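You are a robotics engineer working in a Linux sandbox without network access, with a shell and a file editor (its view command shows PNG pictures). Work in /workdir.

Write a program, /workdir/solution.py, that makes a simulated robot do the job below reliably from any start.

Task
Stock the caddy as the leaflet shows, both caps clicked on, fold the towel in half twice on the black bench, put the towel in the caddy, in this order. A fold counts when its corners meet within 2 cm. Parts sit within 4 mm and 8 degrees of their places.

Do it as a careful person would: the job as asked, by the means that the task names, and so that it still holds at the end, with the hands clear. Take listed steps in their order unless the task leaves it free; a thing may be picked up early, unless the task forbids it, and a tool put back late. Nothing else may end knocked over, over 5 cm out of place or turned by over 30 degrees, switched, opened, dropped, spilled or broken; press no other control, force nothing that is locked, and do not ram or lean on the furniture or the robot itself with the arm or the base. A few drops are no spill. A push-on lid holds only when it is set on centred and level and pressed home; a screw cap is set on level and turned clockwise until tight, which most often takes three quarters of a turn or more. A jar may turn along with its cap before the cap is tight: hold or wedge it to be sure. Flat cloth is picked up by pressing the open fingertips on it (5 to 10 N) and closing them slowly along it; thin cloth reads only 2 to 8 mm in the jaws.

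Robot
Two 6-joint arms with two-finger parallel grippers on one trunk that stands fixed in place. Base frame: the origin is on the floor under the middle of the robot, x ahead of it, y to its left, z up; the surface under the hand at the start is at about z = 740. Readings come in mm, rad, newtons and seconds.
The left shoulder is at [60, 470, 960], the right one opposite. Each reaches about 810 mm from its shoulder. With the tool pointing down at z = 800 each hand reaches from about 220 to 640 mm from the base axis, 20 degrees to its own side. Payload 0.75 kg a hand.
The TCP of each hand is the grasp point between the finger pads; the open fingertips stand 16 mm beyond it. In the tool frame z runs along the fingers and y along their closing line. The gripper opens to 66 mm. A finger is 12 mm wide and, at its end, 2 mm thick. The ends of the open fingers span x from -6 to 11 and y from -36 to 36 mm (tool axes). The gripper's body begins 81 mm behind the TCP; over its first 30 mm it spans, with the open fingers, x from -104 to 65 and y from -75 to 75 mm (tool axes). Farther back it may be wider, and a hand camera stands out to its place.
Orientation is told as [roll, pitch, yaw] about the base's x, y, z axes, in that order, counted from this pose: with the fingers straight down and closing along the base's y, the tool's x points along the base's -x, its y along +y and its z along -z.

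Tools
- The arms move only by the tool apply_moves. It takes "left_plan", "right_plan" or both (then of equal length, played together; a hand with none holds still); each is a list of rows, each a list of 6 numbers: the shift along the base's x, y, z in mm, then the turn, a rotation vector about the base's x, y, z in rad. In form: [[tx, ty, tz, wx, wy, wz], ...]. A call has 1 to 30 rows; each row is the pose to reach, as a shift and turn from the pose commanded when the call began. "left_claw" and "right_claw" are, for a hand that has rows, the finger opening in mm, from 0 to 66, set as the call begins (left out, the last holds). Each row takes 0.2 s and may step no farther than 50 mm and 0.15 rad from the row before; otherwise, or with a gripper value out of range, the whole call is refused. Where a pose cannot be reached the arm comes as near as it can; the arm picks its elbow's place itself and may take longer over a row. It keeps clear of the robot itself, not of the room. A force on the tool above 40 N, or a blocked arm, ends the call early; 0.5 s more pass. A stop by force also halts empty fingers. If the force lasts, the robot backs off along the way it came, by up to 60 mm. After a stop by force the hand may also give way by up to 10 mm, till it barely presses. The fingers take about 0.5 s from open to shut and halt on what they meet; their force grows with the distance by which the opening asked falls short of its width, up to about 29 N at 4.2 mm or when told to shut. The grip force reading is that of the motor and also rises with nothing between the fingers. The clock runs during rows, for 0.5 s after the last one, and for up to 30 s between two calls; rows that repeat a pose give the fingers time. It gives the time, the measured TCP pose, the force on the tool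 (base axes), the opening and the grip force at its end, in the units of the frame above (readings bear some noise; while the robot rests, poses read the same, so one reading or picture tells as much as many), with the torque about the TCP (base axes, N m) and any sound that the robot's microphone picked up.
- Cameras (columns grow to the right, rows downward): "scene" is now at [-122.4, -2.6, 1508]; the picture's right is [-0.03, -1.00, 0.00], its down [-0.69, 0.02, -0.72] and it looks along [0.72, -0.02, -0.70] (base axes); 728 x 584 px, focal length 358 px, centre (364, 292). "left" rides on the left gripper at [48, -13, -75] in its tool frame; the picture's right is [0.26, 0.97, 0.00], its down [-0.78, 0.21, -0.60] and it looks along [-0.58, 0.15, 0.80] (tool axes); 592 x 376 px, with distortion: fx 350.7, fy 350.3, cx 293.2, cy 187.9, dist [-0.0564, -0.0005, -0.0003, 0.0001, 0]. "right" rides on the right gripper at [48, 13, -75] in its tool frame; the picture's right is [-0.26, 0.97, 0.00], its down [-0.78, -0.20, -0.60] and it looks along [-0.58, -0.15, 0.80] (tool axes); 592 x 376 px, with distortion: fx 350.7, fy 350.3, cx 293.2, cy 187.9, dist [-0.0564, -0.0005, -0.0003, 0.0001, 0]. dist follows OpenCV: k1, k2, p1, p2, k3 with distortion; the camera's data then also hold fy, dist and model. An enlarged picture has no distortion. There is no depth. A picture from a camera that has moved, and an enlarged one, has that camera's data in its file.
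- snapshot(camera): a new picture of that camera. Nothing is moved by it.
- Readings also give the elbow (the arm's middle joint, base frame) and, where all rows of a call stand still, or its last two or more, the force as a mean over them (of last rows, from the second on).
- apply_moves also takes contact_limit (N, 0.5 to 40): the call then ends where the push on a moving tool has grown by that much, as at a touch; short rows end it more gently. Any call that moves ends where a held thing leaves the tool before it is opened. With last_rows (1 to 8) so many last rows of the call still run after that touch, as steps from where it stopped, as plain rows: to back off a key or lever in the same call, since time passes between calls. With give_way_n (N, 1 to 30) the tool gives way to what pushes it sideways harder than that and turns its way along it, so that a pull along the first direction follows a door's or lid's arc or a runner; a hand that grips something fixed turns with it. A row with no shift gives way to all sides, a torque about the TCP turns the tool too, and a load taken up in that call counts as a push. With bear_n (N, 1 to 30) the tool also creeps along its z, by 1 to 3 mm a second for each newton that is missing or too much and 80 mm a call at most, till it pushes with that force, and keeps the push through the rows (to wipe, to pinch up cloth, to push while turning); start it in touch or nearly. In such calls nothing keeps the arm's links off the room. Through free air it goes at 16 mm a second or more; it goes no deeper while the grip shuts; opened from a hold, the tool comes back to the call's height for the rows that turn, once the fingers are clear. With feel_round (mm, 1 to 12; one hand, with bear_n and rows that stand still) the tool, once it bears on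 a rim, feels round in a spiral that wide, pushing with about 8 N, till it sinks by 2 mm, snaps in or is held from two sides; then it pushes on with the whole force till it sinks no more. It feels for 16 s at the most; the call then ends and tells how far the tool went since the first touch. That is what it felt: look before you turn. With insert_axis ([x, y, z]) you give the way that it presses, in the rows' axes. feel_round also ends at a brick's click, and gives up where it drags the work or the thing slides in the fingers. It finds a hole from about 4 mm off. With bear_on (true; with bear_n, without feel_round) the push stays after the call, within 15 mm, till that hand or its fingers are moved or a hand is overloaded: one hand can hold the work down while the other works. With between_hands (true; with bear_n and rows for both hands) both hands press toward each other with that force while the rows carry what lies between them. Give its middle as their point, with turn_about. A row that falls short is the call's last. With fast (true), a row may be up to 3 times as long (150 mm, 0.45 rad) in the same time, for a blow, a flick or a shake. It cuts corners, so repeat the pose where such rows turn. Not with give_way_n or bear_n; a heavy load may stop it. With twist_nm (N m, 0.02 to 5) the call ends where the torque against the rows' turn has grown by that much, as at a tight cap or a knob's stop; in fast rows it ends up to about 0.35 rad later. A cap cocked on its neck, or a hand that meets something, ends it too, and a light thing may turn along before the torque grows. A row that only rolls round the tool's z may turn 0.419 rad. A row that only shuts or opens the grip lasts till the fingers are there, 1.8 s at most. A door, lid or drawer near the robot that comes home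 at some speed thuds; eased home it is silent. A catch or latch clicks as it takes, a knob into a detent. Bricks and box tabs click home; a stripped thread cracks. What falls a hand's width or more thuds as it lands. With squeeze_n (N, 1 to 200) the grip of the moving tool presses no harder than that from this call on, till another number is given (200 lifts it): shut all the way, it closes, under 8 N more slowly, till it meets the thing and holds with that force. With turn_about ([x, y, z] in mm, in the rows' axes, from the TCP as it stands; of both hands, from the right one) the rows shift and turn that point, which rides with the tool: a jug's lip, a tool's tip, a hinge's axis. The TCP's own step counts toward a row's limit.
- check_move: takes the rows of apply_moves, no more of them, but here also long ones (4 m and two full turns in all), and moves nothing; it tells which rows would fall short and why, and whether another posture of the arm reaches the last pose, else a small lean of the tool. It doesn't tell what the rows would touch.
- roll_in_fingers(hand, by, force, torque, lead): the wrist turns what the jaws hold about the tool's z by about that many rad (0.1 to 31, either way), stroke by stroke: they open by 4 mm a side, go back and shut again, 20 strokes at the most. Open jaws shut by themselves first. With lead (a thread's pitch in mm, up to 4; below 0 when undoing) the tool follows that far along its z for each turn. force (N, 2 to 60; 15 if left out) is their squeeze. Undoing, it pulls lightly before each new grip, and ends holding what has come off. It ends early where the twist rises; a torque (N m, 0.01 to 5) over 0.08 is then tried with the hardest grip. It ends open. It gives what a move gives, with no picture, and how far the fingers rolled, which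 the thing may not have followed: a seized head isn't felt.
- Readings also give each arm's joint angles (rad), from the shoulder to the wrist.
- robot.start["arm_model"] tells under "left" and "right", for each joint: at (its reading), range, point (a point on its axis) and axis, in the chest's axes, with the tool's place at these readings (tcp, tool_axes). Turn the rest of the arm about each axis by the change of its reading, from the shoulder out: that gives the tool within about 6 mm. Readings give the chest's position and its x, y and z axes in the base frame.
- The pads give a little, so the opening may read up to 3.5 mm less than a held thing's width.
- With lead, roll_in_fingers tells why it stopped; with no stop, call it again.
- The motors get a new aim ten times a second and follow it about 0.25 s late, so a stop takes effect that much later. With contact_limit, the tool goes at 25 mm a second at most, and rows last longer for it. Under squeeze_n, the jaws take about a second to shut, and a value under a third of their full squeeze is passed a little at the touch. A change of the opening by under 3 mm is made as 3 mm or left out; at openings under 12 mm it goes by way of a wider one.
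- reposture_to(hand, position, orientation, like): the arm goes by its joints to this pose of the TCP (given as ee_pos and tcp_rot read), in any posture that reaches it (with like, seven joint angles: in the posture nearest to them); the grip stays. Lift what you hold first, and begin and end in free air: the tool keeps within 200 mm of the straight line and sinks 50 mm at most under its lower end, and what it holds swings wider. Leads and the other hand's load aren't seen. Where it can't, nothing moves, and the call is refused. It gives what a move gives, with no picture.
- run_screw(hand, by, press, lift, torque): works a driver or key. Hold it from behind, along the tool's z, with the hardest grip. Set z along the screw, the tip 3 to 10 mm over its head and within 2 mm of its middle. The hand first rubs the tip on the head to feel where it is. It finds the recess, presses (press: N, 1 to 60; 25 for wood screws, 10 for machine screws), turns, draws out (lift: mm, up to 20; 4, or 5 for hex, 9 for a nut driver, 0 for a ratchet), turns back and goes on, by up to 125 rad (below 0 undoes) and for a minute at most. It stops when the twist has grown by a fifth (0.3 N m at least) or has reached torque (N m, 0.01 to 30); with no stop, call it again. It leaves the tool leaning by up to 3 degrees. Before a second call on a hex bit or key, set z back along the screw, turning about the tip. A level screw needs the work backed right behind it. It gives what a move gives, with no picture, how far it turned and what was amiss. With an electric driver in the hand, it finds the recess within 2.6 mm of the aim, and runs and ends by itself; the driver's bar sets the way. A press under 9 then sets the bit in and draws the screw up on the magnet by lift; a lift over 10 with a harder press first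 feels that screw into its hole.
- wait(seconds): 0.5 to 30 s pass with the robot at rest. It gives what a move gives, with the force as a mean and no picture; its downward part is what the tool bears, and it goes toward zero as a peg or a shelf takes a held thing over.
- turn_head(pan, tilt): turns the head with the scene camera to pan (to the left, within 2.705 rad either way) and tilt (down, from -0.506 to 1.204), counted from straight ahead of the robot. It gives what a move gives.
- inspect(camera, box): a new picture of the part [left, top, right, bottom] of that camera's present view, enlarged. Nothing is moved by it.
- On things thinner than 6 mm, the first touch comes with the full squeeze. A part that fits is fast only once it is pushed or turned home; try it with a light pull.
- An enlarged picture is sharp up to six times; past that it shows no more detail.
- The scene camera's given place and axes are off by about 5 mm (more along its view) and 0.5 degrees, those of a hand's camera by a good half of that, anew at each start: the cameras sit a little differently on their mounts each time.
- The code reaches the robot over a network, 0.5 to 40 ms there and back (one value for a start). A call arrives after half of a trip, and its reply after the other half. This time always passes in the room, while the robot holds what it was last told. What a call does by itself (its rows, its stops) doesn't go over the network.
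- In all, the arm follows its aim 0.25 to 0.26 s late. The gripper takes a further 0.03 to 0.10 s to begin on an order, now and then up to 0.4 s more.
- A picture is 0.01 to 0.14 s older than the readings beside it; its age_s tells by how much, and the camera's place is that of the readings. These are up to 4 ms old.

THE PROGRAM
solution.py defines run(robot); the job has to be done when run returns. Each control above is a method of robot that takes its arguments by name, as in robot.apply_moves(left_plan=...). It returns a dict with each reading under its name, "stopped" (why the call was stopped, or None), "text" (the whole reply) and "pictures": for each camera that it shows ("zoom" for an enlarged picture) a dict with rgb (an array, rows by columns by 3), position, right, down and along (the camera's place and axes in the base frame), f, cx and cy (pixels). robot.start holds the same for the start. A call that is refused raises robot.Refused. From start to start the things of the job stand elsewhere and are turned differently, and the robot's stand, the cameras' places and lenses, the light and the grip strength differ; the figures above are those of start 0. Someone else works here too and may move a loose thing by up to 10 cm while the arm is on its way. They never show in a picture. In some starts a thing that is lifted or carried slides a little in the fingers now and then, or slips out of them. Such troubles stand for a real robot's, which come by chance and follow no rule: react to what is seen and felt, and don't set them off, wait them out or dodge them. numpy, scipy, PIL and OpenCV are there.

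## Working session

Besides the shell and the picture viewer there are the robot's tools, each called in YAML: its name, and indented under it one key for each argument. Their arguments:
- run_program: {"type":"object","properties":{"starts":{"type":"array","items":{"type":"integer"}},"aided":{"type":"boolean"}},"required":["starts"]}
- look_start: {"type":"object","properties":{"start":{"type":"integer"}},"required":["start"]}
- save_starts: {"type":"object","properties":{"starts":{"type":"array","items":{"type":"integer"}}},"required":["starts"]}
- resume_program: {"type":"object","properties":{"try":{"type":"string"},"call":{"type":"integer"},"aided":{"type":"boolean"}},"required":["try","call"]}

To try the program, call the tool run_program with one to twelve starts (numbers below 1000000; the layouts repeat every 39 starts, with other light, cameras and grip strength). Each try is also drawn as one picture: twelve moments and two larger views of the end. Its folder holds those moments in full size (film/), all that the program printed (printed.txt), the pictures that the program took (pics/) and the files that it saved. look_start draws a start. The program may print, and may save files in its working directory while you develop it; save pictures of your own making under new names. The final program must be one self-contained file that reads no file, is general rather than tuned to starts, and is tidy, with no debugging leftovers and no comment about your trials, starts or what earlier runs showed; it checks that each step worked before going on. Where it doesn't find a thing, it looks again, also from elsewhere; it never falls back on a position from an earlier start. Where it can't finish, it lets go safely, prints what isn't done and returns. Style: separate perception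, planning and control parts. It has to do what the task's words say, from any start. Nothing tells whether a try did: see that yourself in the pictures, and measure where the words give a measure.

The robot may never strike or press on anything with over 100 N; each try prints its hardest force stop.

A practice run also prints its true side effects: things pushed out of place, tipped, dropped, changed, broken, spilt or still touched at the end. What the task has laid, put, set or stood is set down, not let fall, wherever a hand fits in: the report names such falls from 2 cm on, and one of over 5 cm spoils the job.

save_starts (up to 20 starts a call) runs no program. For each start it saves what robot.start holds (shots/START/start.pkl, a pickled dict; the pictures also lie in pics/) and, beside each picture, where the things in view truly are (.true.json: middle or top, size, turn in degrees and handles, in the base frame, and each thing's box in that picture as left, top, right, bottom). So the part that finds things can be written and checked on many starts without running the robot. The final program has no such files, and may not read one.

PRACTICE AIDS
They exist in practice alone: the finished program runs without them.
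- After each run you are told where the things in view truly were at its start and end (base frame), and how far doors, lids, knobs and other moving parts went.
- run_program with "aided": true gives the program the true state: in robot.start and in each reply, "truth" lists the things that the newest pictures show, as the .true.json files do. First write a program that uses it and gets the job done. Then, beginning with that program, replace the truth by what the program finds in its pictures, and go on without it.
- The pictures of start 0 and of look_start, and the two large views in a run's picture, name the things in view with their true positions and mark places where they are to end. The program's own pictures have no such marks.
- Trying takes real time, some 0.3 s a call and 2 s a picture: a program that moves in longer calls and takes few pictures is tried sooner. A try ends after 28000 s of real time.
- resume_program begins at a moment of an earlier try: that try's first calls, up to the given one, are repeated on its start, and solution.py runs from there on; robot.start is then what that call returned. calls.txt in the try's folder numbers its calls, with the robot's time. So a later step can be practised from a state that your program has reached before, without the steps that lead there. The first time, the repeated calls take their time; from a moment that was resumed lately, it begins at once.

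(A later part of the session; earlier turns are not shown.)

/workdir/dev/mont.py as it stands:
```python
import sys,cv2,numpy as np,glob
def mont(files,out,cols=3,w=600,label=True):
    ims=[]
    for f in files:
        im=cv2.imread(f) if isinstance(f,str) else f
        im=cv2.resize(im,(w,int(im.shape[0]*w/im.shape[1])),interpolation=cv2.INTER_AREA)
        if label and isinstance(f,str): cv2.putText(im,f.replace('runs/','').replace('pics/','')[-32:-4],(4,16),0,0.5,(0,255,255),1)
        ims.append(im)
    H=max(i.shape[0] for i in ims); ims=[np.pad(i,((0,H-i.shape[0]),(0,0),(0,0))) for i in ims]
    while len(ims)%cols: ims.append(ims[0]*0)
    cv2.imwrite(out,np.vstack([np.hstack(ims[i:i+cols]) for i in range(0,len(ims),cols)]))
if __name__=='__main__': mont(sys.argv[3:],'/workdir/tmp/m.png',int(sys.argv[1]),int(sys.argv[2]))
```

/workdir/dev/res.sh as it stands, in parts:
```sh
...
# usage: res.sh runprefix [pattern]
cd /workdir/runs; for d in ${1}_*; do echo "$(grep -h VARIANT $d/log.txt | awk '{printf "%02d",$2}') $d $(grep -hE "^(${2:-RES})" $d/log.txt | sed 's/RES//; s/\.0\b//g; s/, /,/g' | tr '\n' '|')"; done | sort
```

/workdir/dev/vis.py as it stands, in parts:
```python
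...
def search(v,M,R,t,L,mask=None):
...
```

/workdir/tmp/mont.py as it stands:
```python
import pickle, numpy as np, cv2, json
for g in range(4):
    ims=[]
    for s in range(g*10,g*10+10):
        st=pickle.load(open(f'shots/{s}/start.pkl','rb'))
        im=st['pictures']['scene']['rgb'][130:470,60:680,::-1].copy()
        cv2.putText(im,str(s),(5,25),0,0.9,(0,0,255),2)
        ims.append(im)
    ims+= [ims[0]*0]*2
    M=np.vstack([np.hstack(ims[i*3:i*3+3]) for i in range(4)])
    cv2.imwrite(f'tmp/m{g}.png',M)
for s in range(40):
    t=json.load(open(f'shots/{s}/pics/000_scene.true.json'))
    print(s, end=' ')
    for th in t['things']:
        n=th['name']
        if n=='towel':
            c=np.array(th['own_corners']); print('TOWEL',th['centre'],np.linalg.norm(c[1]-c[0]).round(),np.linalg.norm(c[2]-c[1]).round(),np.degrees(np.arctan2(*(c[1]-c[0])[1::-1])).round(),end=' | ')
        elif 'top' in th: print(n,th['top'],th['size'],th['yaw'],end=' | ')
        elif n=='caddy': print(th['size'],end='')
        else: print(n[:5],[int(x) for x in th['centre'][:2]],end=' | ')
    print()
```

run_program:
  starts: [0,2,4,6,10,13,23,32]
  aided: true

```text
start 0: the program ran to its end; ended at 388 s after 305 calls; force stops 0; side effects: none; picture: runs/024_start0/film.png
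truly, at the start (base frame, mm): round brush middle [511.0, 266.0, 768.0], turned -21.0 degrees; red tape roll middle [463.0, 371.0, 749.0], turned 154.0 degrees; blue tape roll middle [693.0, 206.0, 749.0], turned 159.0 degrees; waste bag roll middle [708.0, 277.0, 770.0], turned 23.0 degrees; peg cap middle [420.0, 268.0, 748.0], turned 67.0 degrees; peg cap middle [341.0, 217.0, 748.0], turned -77.0 degrees; towel middle [488.0, -34.0, 743.0], its own corners [[324.0, 166.0, 743.0], [346.0, -235.0, 743.0], [643.0, -228.0, 743.0], [621.0, 173.0, 743.0]], 100% lying open; black bench top [614.0, -30.0, 740.0], turned 0.0 degrees; caddy top [460.0, -375.0, 744.0], turned -90.0 degrees; caddy middle [498.0, -375.0, 790.0], turned -90.0 degrees
truly, at the end (base frame, mm): round brush middle [634.0, -303.0, 780.0], turned -70.0 degrees; red tape roll middle [640.0, -378.0, 779.0], turned 92.0 degrees; blue tape roll middle [532.0, -437.0, 753.0], turned -112.0 degrees; waste bag roll middle [644.0, -447.0, 800.0], turned -134.0 degrees; peg cap middle [536.0, -630.0, 759.0], turned 104.0 degrees; peg cap middle [699.0, -372.0, 748.0], turned -39.0 degrees; towel middle [469.0, -75.0, 746.0], its own corners [[291.0, 21.0, 743.0], [348.0, -242.0, 743.0], [645.0, -224.0, 743.0], [485.0, 114.0, 743.0]], 78% lying open; black bench top [614.0, -30.0, 740.0], turned 0.0 degrees; caddy top [479.0, -383.0, 744.0], turned -87.0 degrees; caddy middle [516.0, -381.0, 790.0], turned -87.0 degrees

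start 2: the program ran to its end; ended at 345 s after 274 calls; force stops 0; side effects: none; picture: runs/024_start2/film.png
truly, at the start (base frame, mm): round brush middle [382.0, 295.0, 768.0], turned -23.0 degrees; red tape roll middle [591.0, 273.0, 749.0], turned -155.0 degrees; blue tape roll middle [672.0, 181.0, 749.0], turned -140.0 degrees; waste bag roll middle [428.0, 358.0, 770.0], turned 84.0 degrees; peg cap middle [426.0, 180.0, 748.0], turned -177.0 degrees; peg cap middle [278.0, 208.0, 748.0], turned 72.0 degrees; towel middle [439.0, -71.0, 743.0], its own corners [[287.0, 138.0, 743.0], [288.0, -265.0, 743.0], [585.0, -274.0, 743.0], [584.0, 129.0, 743.0]], 100% lying open; black bench top [564.0, -80.0, 740.0], turned 0.0 degrees; caddy top [410.0, -425.0, 744.0], turned -90.0 degrees; caddy middle [448.0, -425.0, 790.0], turned -90.0 degrees
truly, at the end (base frame, mm): round brush middle [569.0, -352.0, 780.0], turned -84.0 degrees; red tape roll middle [304.0, -92.0, 755.0], turned -175.0 degrees; blue tape roll middle [571.0, -429.0, 779.0], turned 129.0 degrees; waste bag roll middle [569.0, -500.0, 800.0], turned -40.0 degrees; peg cap middle [569.0, -499.0, 840.0], turned 116.0 degrees; peg cap middle [570.0, -429.0, 818.0], turned 15.0 degrees; towel middle [349.0, -27.0, 742.0], its own corners [[228.0, 111.0, 655.0], [313.0, -250.0, 743.0], [532.0, -147.0, 743.0], [440.0, 164.0, 743.0]], 77% lying open; black bench top [564.0, -80.0, 740.0], turned 0.0 degrees; caddy top [408.0, -425.0, 744.0], turned -90.0 degrees; caddy middle [445.0, -425.0, 790.0], turned -90.0 degrees

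start 4: the program ran to its end; ended at 335 s after 294 calls; force stops 0; side effects: none; picture: runs/024_start4/film.png
truly, at the start (base frame, mm): round brush middle [471.0, 322.0, 768.0], turned 41.0 degrees; red tape roll middle [421.0, 470.0, 749.0], turned 153.0 degrees; blue tape roll middle [600.0, 222.0, 749.0], turned 6.0 degrees; waste bag roll middle [391.0, 329.0, 770.0], turned 56.0 degrees; peg cap middle [412.0, 219.0, 748.0], turned -165.0 degrees; peg cap middle [508.0, 414.0, 748.0], turned 60.0 degrees; towel middle [516.0, -36.0, 743.0], its own corners [[369.0, 176.0, 743.0], [360.0, -226.0, 743.0], [657.0, -242.0, 743.0], [665.0, 160.0, 743.0]], 100% lying open; black bench top [614.0, -30.0, 740.0], turned 0.0 degrees; caddy top [460.0, -375.0, 744.0], turned -90.0 degrees
truly, at the end (base frame, mm): round brush middle [611.0, -306.0, 781.0], turned -34.0 degrees; red tape roll middle [689.0, -366.0, 757.0], turned 92.0 degrees; blue tape roll middle [623.0, -379.0, 779.0], turned -72.0 degrees; waste bag roll middle [622.0, -449.0, 800.0], turned -14.0 degrees; peg cap middle [657.0, -370.0, 790.0], turned 140.0 degrees; peg cap middle [680.0, -458.0, 748.0], turned -119.0 degrees; towel middle [513.0, -46.0, 744.0], its own corners [[352.0, 106.0, 743.0], [360.0, -226.0, 743.0], [657.0, -240.0, 743.0], [644.0, 161.0, 743.0]], 95% lying open; black bench top [614.0, -30.0, 740.0], turned 0.0 degrees; caddy top [461.0, -375.0, 744.0], turned -90.0 degrees; caddy middle [498.0, -375.0, 790.0], turned -90.0 degrees

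start 6: the program ran to its end; ended at 5 s after 4 calls; force stops 0; side effects: none; picture: runs/024_start6/film.png
truly, at the start (base frame, mm): round brush middle [699.0, 375.0, 768.0], turned -165.0 degrees; red tape roll middle [469.0, 461.0, 749.0], turned -81.0 degrees; blue tape roll middle [371.0, 435.0, 749.0], turned -178.0 degrees; waste bag roll middle [388.0, 283.0, 770.0], turned -157.0 degrees; peg cap middle [521.0, 365.0, 748.0], turned -179.0 degrees; peg cap middle [519.0, 273.0, 748.0], turned -126.0 degrees; towel middle [546.0, 5.0, 743.0], its own corners [[395.0, 214.0, 743.0], [394.0, -188.0, 743.0], [691.0, -198.0, 743.0], [691.0, 204.0, 743.0]], 100% lying open; black bench top [664.0, -30.0, 740.0], turned 0.0 degrees; caddy top [510.0, -375.0, 744.0], turned -90.0 degrees
truly, at the end (base frame, mm): round brush middle [699.0, 375.0, 768.0], turned -165.0 degrees; red tape roll middle [469.0, 461.0, 749.0], turned -81.0 degrees; blue tape roll middle [371.0, 435.0, 749.0], turned -178.0 degrees; waste bag roll middle [388.0, 283.0, 770.0], turned -157.0 degrees; peg cap middle [521.0, 365.0, 748.0], turned -179.0 degrees; peg cap middle [519.0, 273.0, 748.0], turned -126.0 degrees; towel middle [546.0, 5.0, 743.0], its own corners [[395.0, 214.0, 743.0], [394.0, -188.0, 743.0], [691.0, -198.0, 743.0], [691.0, 204.0, 743.0]], 100% lying open; black bench top [664.0, -30.0, 740.0], turned 0.0 degrees; caddy top [510.0, -375.0, 744.0], turned -90.0 degrees; caddy middle [548.0, -375.0, 790.0], turned -90.0 degrees

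start 10: the program ran to its end; ended at 370 s after 281 calls; force stops 0; side effects: none; picture: runs/024_start10/film.png
truly, at the start (base frame, mm): round brush middle [334.0, 305.0, 768.0], turned 169.0 degrees; red tape roll middle [563.0, 255.0, 749.0], turned -150.0 degrees; blue tape roll middle [454.0, 272.0, 749.0], turned -118.0 degrees; waste bag roll middle [415.0, 454.0, 770.0], turned 69.0 degrees; peg cap middle [431.0, 372.0, 748.0], turned -127.0 degrees; peg cap middle [471.0, 193.0, 748.0], turned -86.0 degrees; towel middle [421.0, -90.0, 743.0], its own corners [[274.0, 122.0, 743.0], [265.0, -280.0, 743.0], [562.0, -296.0, 743.0], [570.0, 106.0, 743.0]], 100% lying open; black bench top [564.0, -80.0, 740.0], turned 0.0 degrees; caddy top [410.0, -425.0, 744.0], turned -90.0 degrees; caddy middle [448.0, -425.0, 790.0], turned -90.0 degrees; leaflet middle [761.0, -337.0, 873.0], turned -93.0 degrees
truly, at the end (base frame, mm): round brush middle [564.0, -351.0, 780.0], turned 101.0 degrees; red tape roll middle [566.0, -428.0, 779.0], turned 109.0 degrees; blue tape roll middle [566.0, -429.0, 798.0], turned 172.0 degrees; waste bag roll middle [566.0, -499.0, 800.0], turned -83.0 degrees; peg cap middle [566.0, -428.0, 818.0], turned 151.0 degrees; peg cap middle [567.0, -498.0, 840.0], turned -148.0 degrees; towel middle [427.0, -80.0, 744.0], its own corners [[281.0, 101.0, 743.0], [257.0, -241.0, 743.0], [550.0, -292.0, 743.0], [576.0, 109.0, 743.0]], 94% lying open; black bench top [564.0, -80.0, 740.0], turned 0.0 degrees; caddy top [404.0, -426.0, 744.0], turned -89.0 degrees; caddy middle [441.0, -426.0, 790.0], turned -89.0 degrees; leaflet middle [761.0, -337.0, 873.0], turned -93.0 degrees

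start 13: the program ran to its end; ended at 316 s after 262 calls; force stops 0; side effects: none; picture: runs/024_start13/film.png
truly, at the start (base frame, mm): round brush middle [354.0, 318.0, 768.0], turned 38.0 degrees; red tape roll middle [528.0, 365.0, 749.0], turned 97.0 degrees; blue tape roll middle [441.0, 251.0, 749.0], turned -114.0 degrees; waste bag roll middle [555.0, 252.0, 770.0], turned -148.0 degrees; peg cap middle [453.0, 355.0, 748.0], turned -151.0 degrees; peg cap middle [334.0, 238.0, 748.0], turned -132.0 degrees; towel middle [512.0, -27.0, 743.0], its own corners [[377.0, 194.0, 743.0], [345.0, -207.0, 743.0], [641.0, -240.0, 743.0], [672.0, 160.0, 743.0]], 100% lying open; black bench top [614.0, -30.0, 740.0], turned 0.0 degrees; caddy top [460.0, -375.0, 744.0], turned -90.0 degrees; caddy middle [498.0, -375.0, 790.0], turned -90.0 degrees
truly, at the end (base frame, mm): round brush middle [614.0, -297.0, 780.0], turned -13.0 degrees; red tape roll middle [616.0, -376.0, 779.0], turned 36.0 degrees; blue tape roll middle [506.0, 271.0, 749.0], turned -114.0 degrees; waste bag roll middle [615.0, -446.0, 800.0], turned 112.0 degrees; peg cap middle [615.0, -445.0, 840.0], turned 138.0 degrees; peg cap middle [615.0, -375.0, 818.0], turned 177.0 degrees; towel middle [521.0, -29.0, 744.0], its own corners [[377.0, 153.0, 743.0], [348.0, -187.0, 743.0], [640.0, -241.0, 743.0], [671.0, 160.0, 743.0]], 92% lying open; black bench top [614.0, -30.0, 740.0], turned 0.0 degrees; caddy top [453.0, -371.0, 744.0], turned -90.0 degrees; caddy middle [490.0, -371.0, 790.0], turned -90.0 degrees

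start 23: the program ran to its end; ended at 376 s after 296 calls; force stops 0; side effects: none; picture: runs/024_start23/film.png
truly, at the start (base frame, mm): round brush middle [291.0, 258.0, 768.0], turned -108.0 degrees; red tape roll middle [744.0, 230.0, 749.0], turned -55.0 degrees; blue tape roll middle [450.0, 245.0, 749.0], turned 56.0 degrees; waste bag roll middle [440.0, 438.0, 770.0], turned -33.0 degrees; peg cap middle [629.0, 247.0, 748.0], turned -99.0 degrees; peg cap middle [562.0, 209.0, 748.0], turned -4.0 degrees; towel middle [432.0, -39.0, 743.0], its own corners [[295.0, 180.0, 743.0], [267.0, -221.0, 743.0], [563.0, -251.0, 743.0], [590.0, 150.0, 743.0]], 100% lying open; black bench top [564.0, -30.0, 740.0], turned 0.0 degrees; caddy top [410.0, -375.0, 744.0], turned -90.0 degrees; caddy middle [448.0, -375.0, 790.0], turned -90.0 degrees
truly, at the end (base frame, mm): round brush middle [597.0, -296.0, 780.0], turned -164.0 degrees; red tape roll middle [492.0, -351.0, 753.0], turned -133.0 degrees; blue tape roll middle [604.0, -372.0, 779.0], turned 5.0 degrees; waste bag roll middle [608.0, -442.0, 800.0], turned -119.0 degrees; peg cap middle [524.0, -628.0, 748.0], turned 63.0 degrees; peg cap middle [660.0, -400.0, 766.0], turned -87.0 degrees; towel middle [404.0, 8.0, 744.0], its own corners [[300.0, 203.0, 743.0], [206.0, -86.0, 727.0], [458.0, -222.0, 743.0], [591.0, 147.0, 743.0]], 91% lying open; black bench top [564.0, -30.0, 740.0], turned 0.0 degrees; caddy top [442.0, -378.0, 744.0], turned -87.0 degrees; caddy middle [479.0, -375.0, 790.0], turned -87.0 degrees
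truly, parts that move: mailer tuck flap turns from 90 (shut) to 0 (open) degrees: -0 at the start, -0 to -0 on the way, -0 at the end

start 32: the program ran to its end; ended at 347 s after 257 calls; force stops 1, the hardest at 41 N; side effects: none; picture: runs/024_start32/film.png
truly, at the start (base frame, mm): round brush middle [355.0, 300.0, 768.0], turned -177.0 degrees; red tape roll middle [240.0, 232.0, 749.0], turned 104.0 degrees; blue tape roll middle [441.0, 380.0, 749.0], turned 118.0 degrees; waste bag roll middle [404.0, 223.0, 770.0], turned 135.0 degrees; peg cap middle [359.0, 405.0, 748.0], turned -56.0 degrees; peg cap middle [583.0, 207.0, 748.0], turned -145.0 degrees; towel middle [393.0, -95.0, 743.0], its own corners [[240.0, 113.0, 743.0], [242.0, -289.0, 743.0], [539.0, -297.0, 743.0], [537.0, 105.0, 743.0]], 100% lying open; black bench top [514.0, -80.0, 740.0], turned 0.0 degrees; caddy top [360.0, -425.0, 744.0], turned -90.0 degrees; caddy middle [398.0, -425.0, 790.0], turned -90.0 degrees
truly, at the end (base frame, mm): round brush middle [527.0, -355.0, 780.0], turned 110.0 degrees; red tape roll middle [535.0, -428.0, 779.0], turned 18.0 degrees; blue tape roll middle [432.0, 439.0, 749.0], turned 117.0 degrees; waste bag roll middle [509.0, -494.0, 800.0], turned 62.0 degrees; peg cap middle [570.0, -479.0, 778.0], turned -137.0 degrees; peg cap middle [549.0, -609.0, 748.0], turned 129.0 degrees; towel middle [358.0, -72.0, 743.0], its own corners [[186.0, 121.0, 743.0], [233.0, -279.0, 743.0], [524.0, -255.0, 743.0], [483.0, 133.0, 743.0]], 100% lying open; black bench top [514.0, -80.0, 740.0], turned 0.0 degrees; caddy top [374.0, -442.0, 744.0], turned -84.0 degrees; caddy middle [411.0, -438.0, 790.0], turned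 -84.0 degrees; leaflet middle [718.0, -327.0, 873.0], turned -87.0 degrees
```

```bash
cd /workdir; for s in 10 0 2; do echo == $s; grep RES runs/024_start$s/log.txt | sed 's/RES//; s/, /,/g' | cut -c1-260; done; grep -A8 ERR runs/024_start6/log.txt
```

```text
== 10
 g l rou [-0.23,-0.26,0.7] [-0.23,-0.26,0.7] [-0.13,0.34,0.6] 30.2
 set [0.31,-1.75,0.0] [5.0,4.0,27.0] 0
 g r rou [-0.12,-0.82,-1.4] [1.18,-1.62,-2.6] [1.68,-1.02,-0.4] 29.9
 above 0.0 [0.23,-0.12,0.0]
 feel [-4.77,-0.12,-1.5] ["right joints allow a turn about the tool's z of: [2.967,-2.967]",'the right tool went since the first touch: [-3.9,-0.1,-0.6]']
 bear [-5.57,1.38,-1.7]
 in round brush [161.0,73.0,40.0] 0 [752.0,808.0]
 g l red [-2.26,0.5,-1.1] [1.44,-0.4,-1.0] [-0.36,-0.2,-1.3] 52.6
 set [-0.22,0.08,-0.2] [3.0,5.0,9.0] 0
 g r red [-0.31,-1.12,-1.5] [0.39,0.68,0.0] [1.59,2.38,1.2] 52.3
 above 0.0 [0.45,-0.13,-0.3]
 feel [-5.95,0.17,-1.2] ["right joints allow a turn about the tool's z of: [2.967,-2.967]",'the right tool went since the first touch: [-5.5,0.5,-1.0]']
 bear [-5.85,0.27,-1.1]
 in red tape roll [158.0,-1.0,69.0] 17 [790.0,828.0]
 g l blu [-0.75,-0.24,-0.4] [-0.75,-0.24,-0.4] [-1.95,0.26,-1.1] 53.0
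 set [0.06,-0.61,-0.2] [7.0,4.0,9.0] 0
 g r blu [-0.32,0.18,-0.4] [-0.32,0.18,-0.4] [-2.42,0.68,-2.7] 52.9
 above 0.0 [0.36,-0.63,-0.3]
 feel [0.06,-0.83,1.0] ["right joints allow a turn about the tool's z of: [2.967,-2.967]",'the right tool went since the first touch: [-0.4,-0.8,-19.4]','stopped in row 4 (right hand): it sank and bears again,or is held from two sides; the commanded pose is no
 bear [0.76,-1.03,0.7]
 in blue tape roll [164.0,-3.0,58.0] 0 [789.0,808.0]
 g l was [0.2,0.74,-0.4] [0.2,0.74,-0.4] [-0.1,0.64,-1.5] 30.7
 set [7.15,1.0,0.1] [16.0,11.0,29.0] 0
 g r was [-1.14,-0.61,-1.5] [-0.84,0.19,-1.8] [-1.04,0.39,-1.9] 30.8
 above 0.0 [1.65,0.71,0.4]
 feel [-2.35,-1.49,-1.3] ["right joints allow a turn about the tool's z of: [2.967,-2.967]",'the right tool went since the first touch: [-1.9,-1.6,-1.2]']
 bear [-2.25,-1.29,-1.3]
 in waste bag roll [160.0,-75.0,60.0] 0 [770.0,830.0]
 g l peg [0.22,0.36,-1.9] [0.32,0.66,-1.9] [-0.88,0.96,-1.6] 36.4
 set [-1.99,-2.02,-0.8] [-3.0,0.0,7.0] 1
 g r peg [0.8,-1.23,-0.2] [0.8,-1.23,-0.2] [0.3,-2.33,-2.0] 36.7
 above 0.0 [-0.35,-0.39,-0.1]
 feel [-0.45,3.41,0.0] ["right joints allow a turn about the tool's z of: [2.967,-2.967]",'the right tool went since the first touch: [-0.8,3.4,-8.1]','heard: snap','stopped in row 4 (right hand): it sank and bears again,or is held from two sides; the commande
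 in peg cap [162.0,-2.0,78.0] 0 [810.0,826.0]
 g l peg [-1.01,0.88,-1.1] [-0.91,0.58,-0.9] [1.49,-0.72,-0.9] 37.1
 set [-2.31,-3.65,-1.7] [1.0,4.0,8.0] 1
 g r peg [-1.31,-0.73,-2.0] [0.69,-0.13,-1.0] [0.89,0.17,-1.9] 36.5
 above 0.0 [0.05,-0.46,-0.1]
 feel [0.15,3.14,0.3] ["right joints allow a turn about the tool's z of: [2.967,-2.967]",'the right tool went since the first touch: [-0.4,3.6,-8.0]','heard: snap','stopped in row 4 (right hand): it sank and bears again,or is held from two sides; the commanded
 in peg cap [164.0,-72.0,100.0] 0 [832.0,848.0]
== 0
 g l rou [-0.36,0.12,-0.1] [-0.36,0.12,-0.1] [-0.46,0.32,-0.5] 30.4
 set [-1.53,1.25,-0.5] [3.0,11.0,27.0] 0
 g r rou [0.03,0.37,-0.42] [0.03,0.37,-0.42] [0.13,1.17,-2.22] 30.1
 above 0.12 [1.83,0.24,1.3]
 feel [-2.37,-2.96,3.1] ["right joints allow a turn about the tool's z of: [2.967,-2.967]",'the right tool went since the first touch: [-2.4,-1.3,-1.1]']
 bear [-2.57,-2.86,3.1]
 in round brush [161.0,70.0,40.0] 0 [752.0,808.0]
 g l red [2.01,-0.76,0.5] [-1.89,0.04,-1.5] [-0.79,1.04,-1.6] 52.4
 set [-2.0,-2.17,0.7] [5.0,6.97,9.0] 0
 g r red [-2.24,-1.74,-3.07] [0.36,0.76,0.03] [0.76,1.46,0.93] 52.9
 above 0.08 [0.97,0.41,-0.3]
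 feel [-0.43,-0.39,1.4] ["right joints allow a turn about the tool's z of: [2.967,-2.967]",'the right tool went since the first touch: [-1.9,-2.0,-39.2]','stopped in row 4 (right hand): it sank and bears again,or is held from two sides; the commanded pose is n
 bear [-0.03,-0.39,1.1]
 in red tape roll [164.0,-3.0,39.0] 0 [770.0,789.0]
 g l blu [-2.01,-8.22,1.92] [-3.21,-4.32,0.92] [-3.61,-1.62,0.82] 18.4
 set [0.46,-1.14,-0.7] [-3.0,-0.0,25.0] 90
 g r blu [-1.55,-0.14,-2.47] [0.35,-0.14,-1.97] [-0.25,-1.54,-1.17] 51.8
 above 0.04 [-0.55,-2.26,-1.5]
 feel [3.2,13.0,22.6] ["right joints allow a turn about the tool's z of: [2.967,-2.967]",'the right tool went since the first touch: [2.3,12.5,-0.4]']
 in blue tape roll [66.0,-59.0,13.0] 180 [744.0,763.0]
 g l was [-3.44,0.55,-5.42] [1.76,-2.15,2.88] [1.86,-2.25,2.18] 30.6
 set [-1.13,-3.25,-0.5] [3.0,5.0,29.0] 0
 g r was [-0.02,-0.79,-1.08] [-0.02,-0.79,-1.08] [-0.82,-0.99,-3.58] 31.1
 above 0.1 [0.4,0.2,1.0]
 feel [4.8,3.8,1.5] ["right joints allow a turn about the tool's z of: [2.967,-2.967]",'the right tool went since the first touch: [4.7,0.7,-1.6]']
 bear [5.7,3.9,1.5]
 in waste bag roll [168.0,-69.0,60.0] 0 [770.0,830.0]
 g l peg [-0.67,1.42,-1.9] [-1.77,1.62,-1.8] [-2.67,0.92,-1.1] 36.6
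 set [4.38,1.19,0.6] [9.0,10.97,8.0] 1
 g r peg [-0.43,-2.14,-4.72] [-0.03,-0.94,-3.32] [-0.43,-1.24,-3.02] 36.8
 above 0.12 [0.29,0.42,-0.3]
 feel [6.49,5.22,9.5] ["right joints allow a turn about the tool's z of: [2.967,-2.967]",'the right tool went since the first touch: [6.2,4.9,-0.2]']
 in peg cap [222.0,6.0,8.0] 180 [740.0,756.0]
 g l peg [-0.73,1.01,-2.6] [-0.23,1.51,-2.4] [0.07,0.71,-1.8] 36.8
 set [2.9,1.0,-0.5] [11.0,10.97,8.0] 1
 g r peg [-0.73,-0.54,-2.32] [0.57,1.86,2.38] [0.47,1.36,3.48] 36.6
 above 0.12 [-1.28,1.03,0.5]
 feel [-5.18,-0.47,7.4] ["right joints allow a turn about the tool's z of: [2.967,-2.967]",'the right tool went since the first touch: [-5.8,-1.2,-2.2]']
 in peg cap [221.0,11.0,8.0] 180 [740.0,756.0]
== 2
 g l rou [0.06,-0.41,-0.3] [0.06,-0.41,-0.3] [-0.84,-0.31,-0.2] 30.5
 set [-0.95,-0.74,-2.4] [-2.0,-1.0,27.0] 0
 g r rou [-0.74,0.39,-1.7] [-0.24,0.89,0.8] [1.06,1.49,2.6] 30.2
 above 0.0 [0.54,-0.44,0.7]
 feel [-2.76,-1.84,-0.8] ["right joints allow a turn about the tool's z of: [2.967,-2.967]",'the right tool went since the first touch: [-3.7,-1.7,-0.3]']
 bear [-2.96,-1.44,-0.8]
 in round brush [161.0,73.0,40.0] 0 [752.0,808.0]
 g l red [-0.97,1.05,-1.7] [2.13,-0.05,2.5] [3.63,-0.35,3.1] 52.1
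 set [-0.64,0.43,-2.0] [1.0,-2.0,9.0] 0
 g r red [-0.75,-0.7,-1.4] [0.15,0.8,-1.6] [0.85,0.2,-1.5] 51.6
 lost
 g l blu [-0.49,2.41,-3.72] [-0.89,-1.09,-3.22] [-1.89,-1.69,-3.12] 52.1
 set [9.31,-1.86,7.1] [11.0,-7.0,9.0] 0
 g r blu [0.31,1.62,3.3] [-0.59,-0.28,-0.6] [-0.79,-1.08,-1.3] 52.1
 above 0.0 [1.54,2.07,1.6]
 feel [4.6,-0.1,-20.8] ["right joints allow a turn about the tool's z of: [2.967,-2.967]",'the right tool went since the first touch: [0.7,0.6,-1.5]']
 bear [5.3,-0.2,-21.0]
 in blue tape roll [163.0,-4.0,39.0] 0 [770.0,789.0]
 g l was [0.52,-1.21,-0.6] [0.52,-1.21,-0.6] [0.72,-0.91,-1.6] 30.0
 set [-2.78,3.1,-2.7] [3.0,3.0,29.0] 0
 g r was [-1.25,0.2,-0.6] [-1.25,0.2,-0.6] [-0.35,-0.4,-2.5] 30.2
 above 0.0 [0.02,-0.1,-0.6]
 feel [1.22,1.1,-0.8] ["right joints allow a turn about the tool's z of: [2.967,-2.967]",'the right tool went since the first touch: [-1.3,-0.1,-1.4]']
 bear [1.42,1.3,-0.7]
 in waste bag roll [159.0,-74.0,60.0] 0 [770.0,830.0]
 g l peg [0.69,0.95,-1.4] [-1.11,0.25,-1.6] [-1.61,-0.05,-1.3] 37.0
 set [-4.43,-0.99,-2.6] [-6.0,-2.0,7.0] 0
 g r peg [-0.94,0.09,-1.1] [-0.94,0.09,-1.1] [2.46,-3.11,-2.4] 36.7
 above 0.0 [-0.21,0.46,0.3]
 feel [4.49,3.46,0.4] ["right joints allow a turn about the tool's z of: [2.967,-2.967]",'the right tool went since the first touch: [3.6,2.9,-7.9]','heard: snap','stopped in row 4 (right hand): it sank and bears again,or is held from two sides; the commanded 
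 in peg cap [162.0,-4.0,78.0] 0 [810.0,826.0]
 g l peg [-2.49,2.76,-2.9] [0.91,-0.34,0.2] [0.51,-1.34,0.3] 37.0
 set [-2.09,-2.09,-1.4] [-1.0,-3.0,7.0] 0
 g r peg [-0.65,0.1,-1.0] [-0.65,0.1,-1.0] [0.25,-1.2,-1.9] 37.0
 above 0.0 [1.44,-1.29,2.0]
 feel [3.64,1.51,1.5] ["right joints allow a turn about the tool's z of: [2.967,-2.967]",'the right tool went since the first touch: [4.1,0.5,-8.1]','heard: snap','stopped in row 4 (right hand): it sank and bears again,or is held from two sides; the commanded 
 in peg cap [161.0,-74.0,100.0] 0 [832.0,848.0]
RES ERR Traceback (most recent call last):
  File "solution.py", line 368, in run
    cad=at_height(truth('caddy','top')[0]['top'],740); C=np.array(truth('towel')[0]['own_corners'])
                  ~~~~~~~~~~~~~~~~~~~~^^^
IndexError: list index out of range
```

```bash
cd /workdir
cat > dev/pics.py <<'EOF'
import glob
def pics(run):
    out=[]
    for l in open(run+'/log.txt'):
        if l.startswith('PIC'):
            _,n,side,tag=l.strip().split(' ',3); out.append((f'{run}/p/{int(n):03d}_{side}.png',side,tag))
    return out
if __name__=='__main__':
    import sys,re
    print(*[f for f,s,t in pics(sys.argv[1]) if re.search(sys.argv[2],s+' '+t)])
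EOF
python3 dev/mont.py 4 480 $(python3 dev/pics.py runs/024_start10 'right (round|red)')
```

```text
(no output)
```

View /workdir/tmp/m.png

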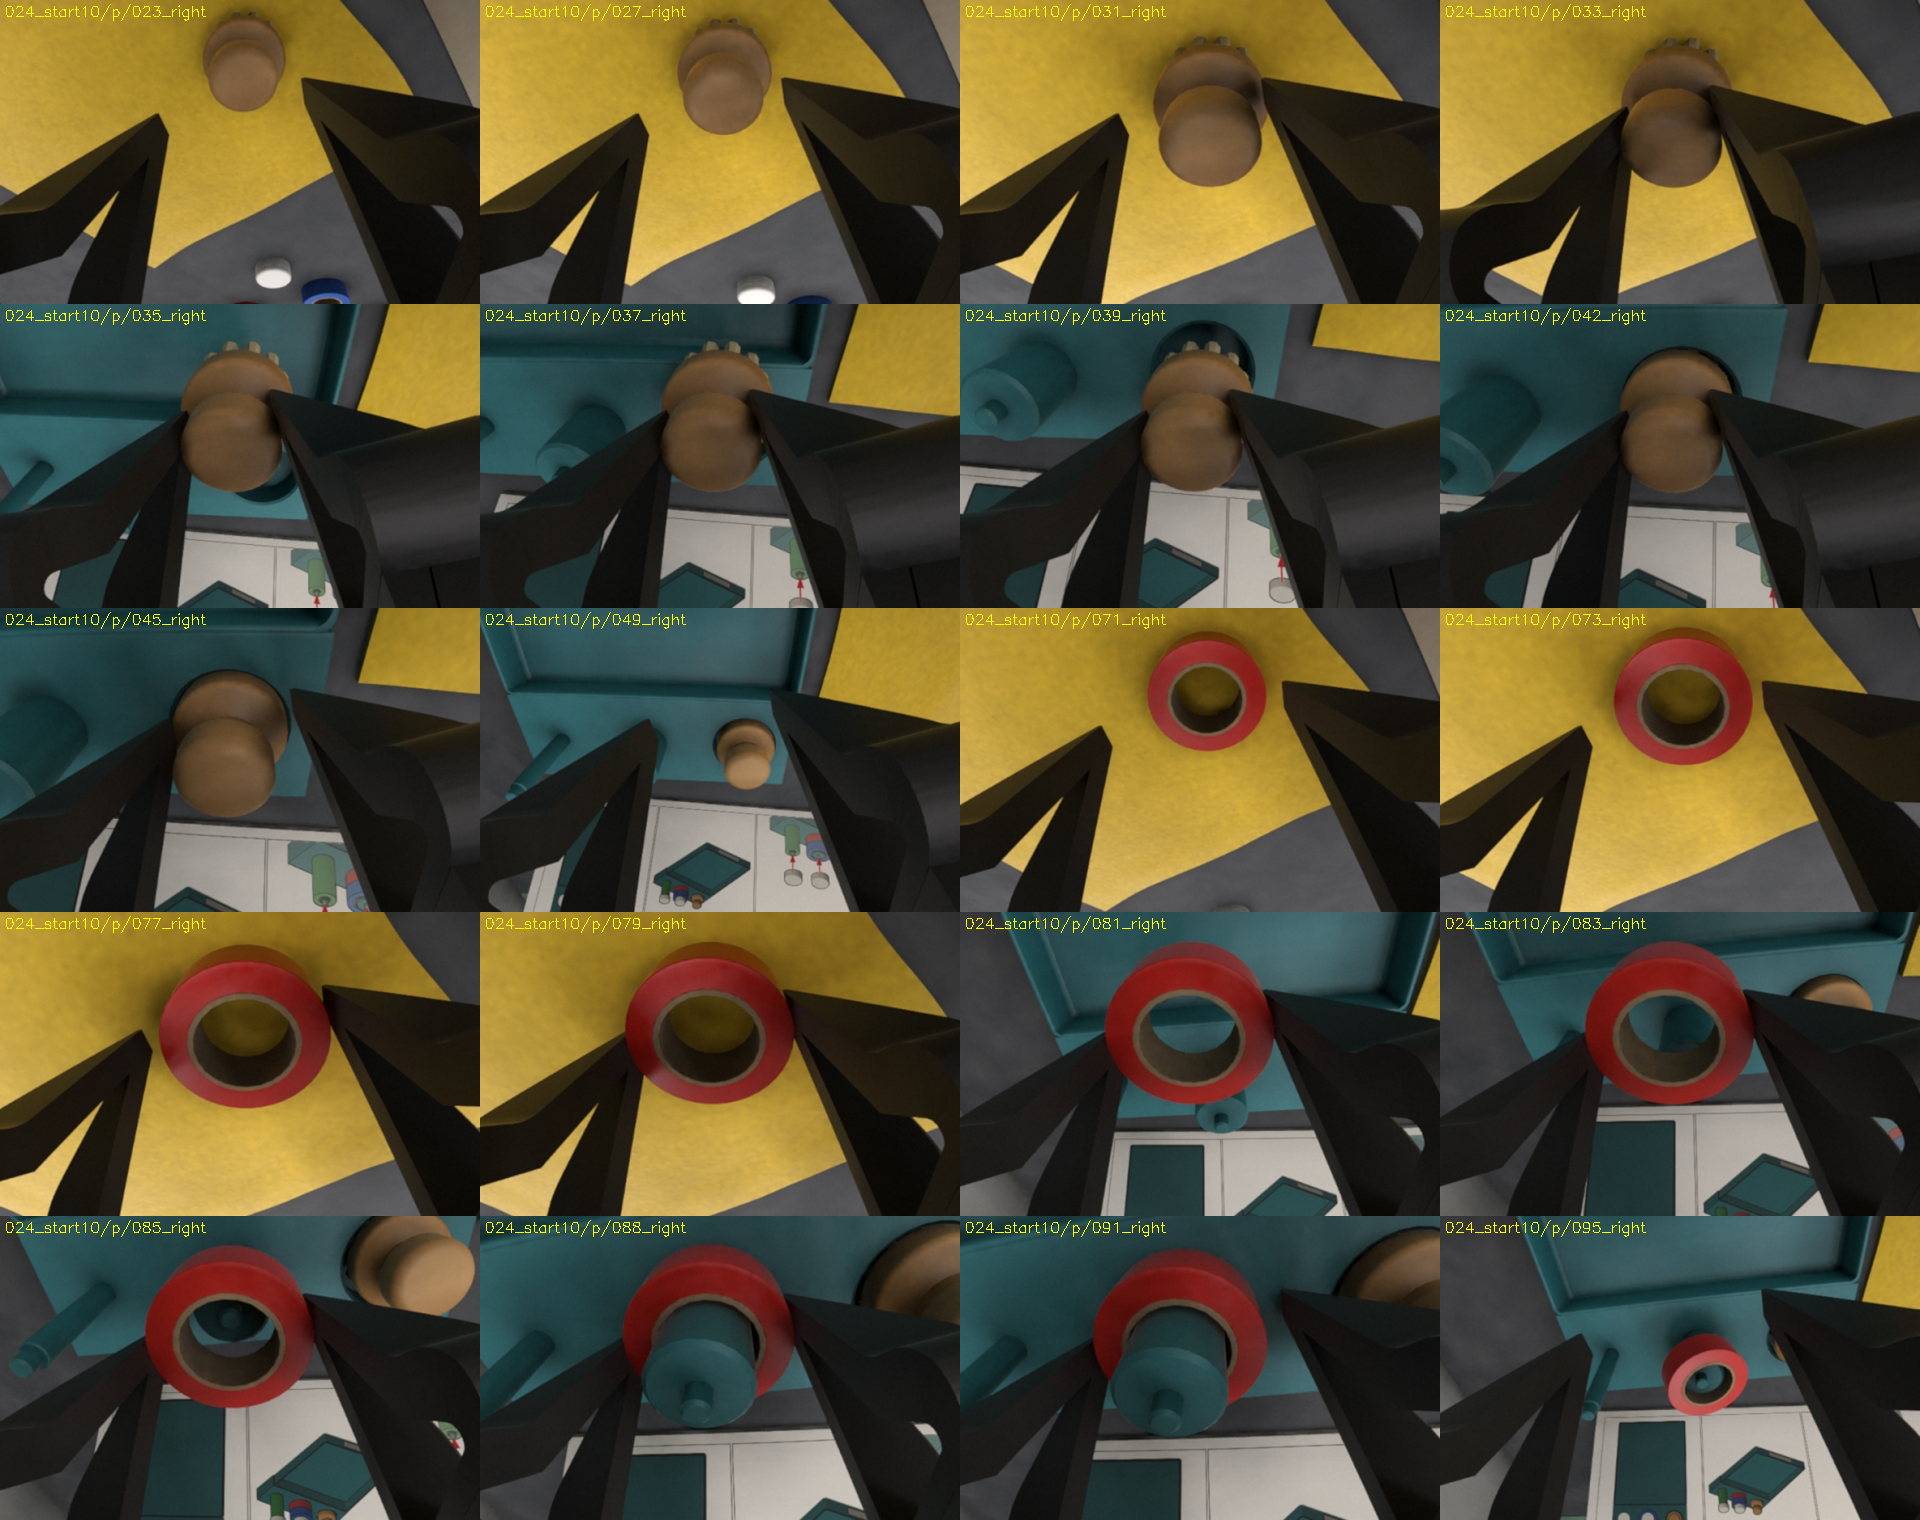

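```bash
cd /workdir; python3 dev/mont.py 5 400 $(python3 dev/pics.py runs/024_start10 'right (waste|peg)')
```

```text
(no output)
```

View /workdir/tmp/m.png

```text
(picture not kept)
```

```bash
cd /workdir; python3 dev/mont.py 5 400 $(python3 dev/pics.py runs/024_start0 'left (round|blue|waste)') $(python3 dev/pics.py runs/024_start23 'left (red)') $(python3 dev/pics.py runs/024_start2 'left (peg)'); cp tmp/m.png tmp/m2.png
```

```text
(no output)
```

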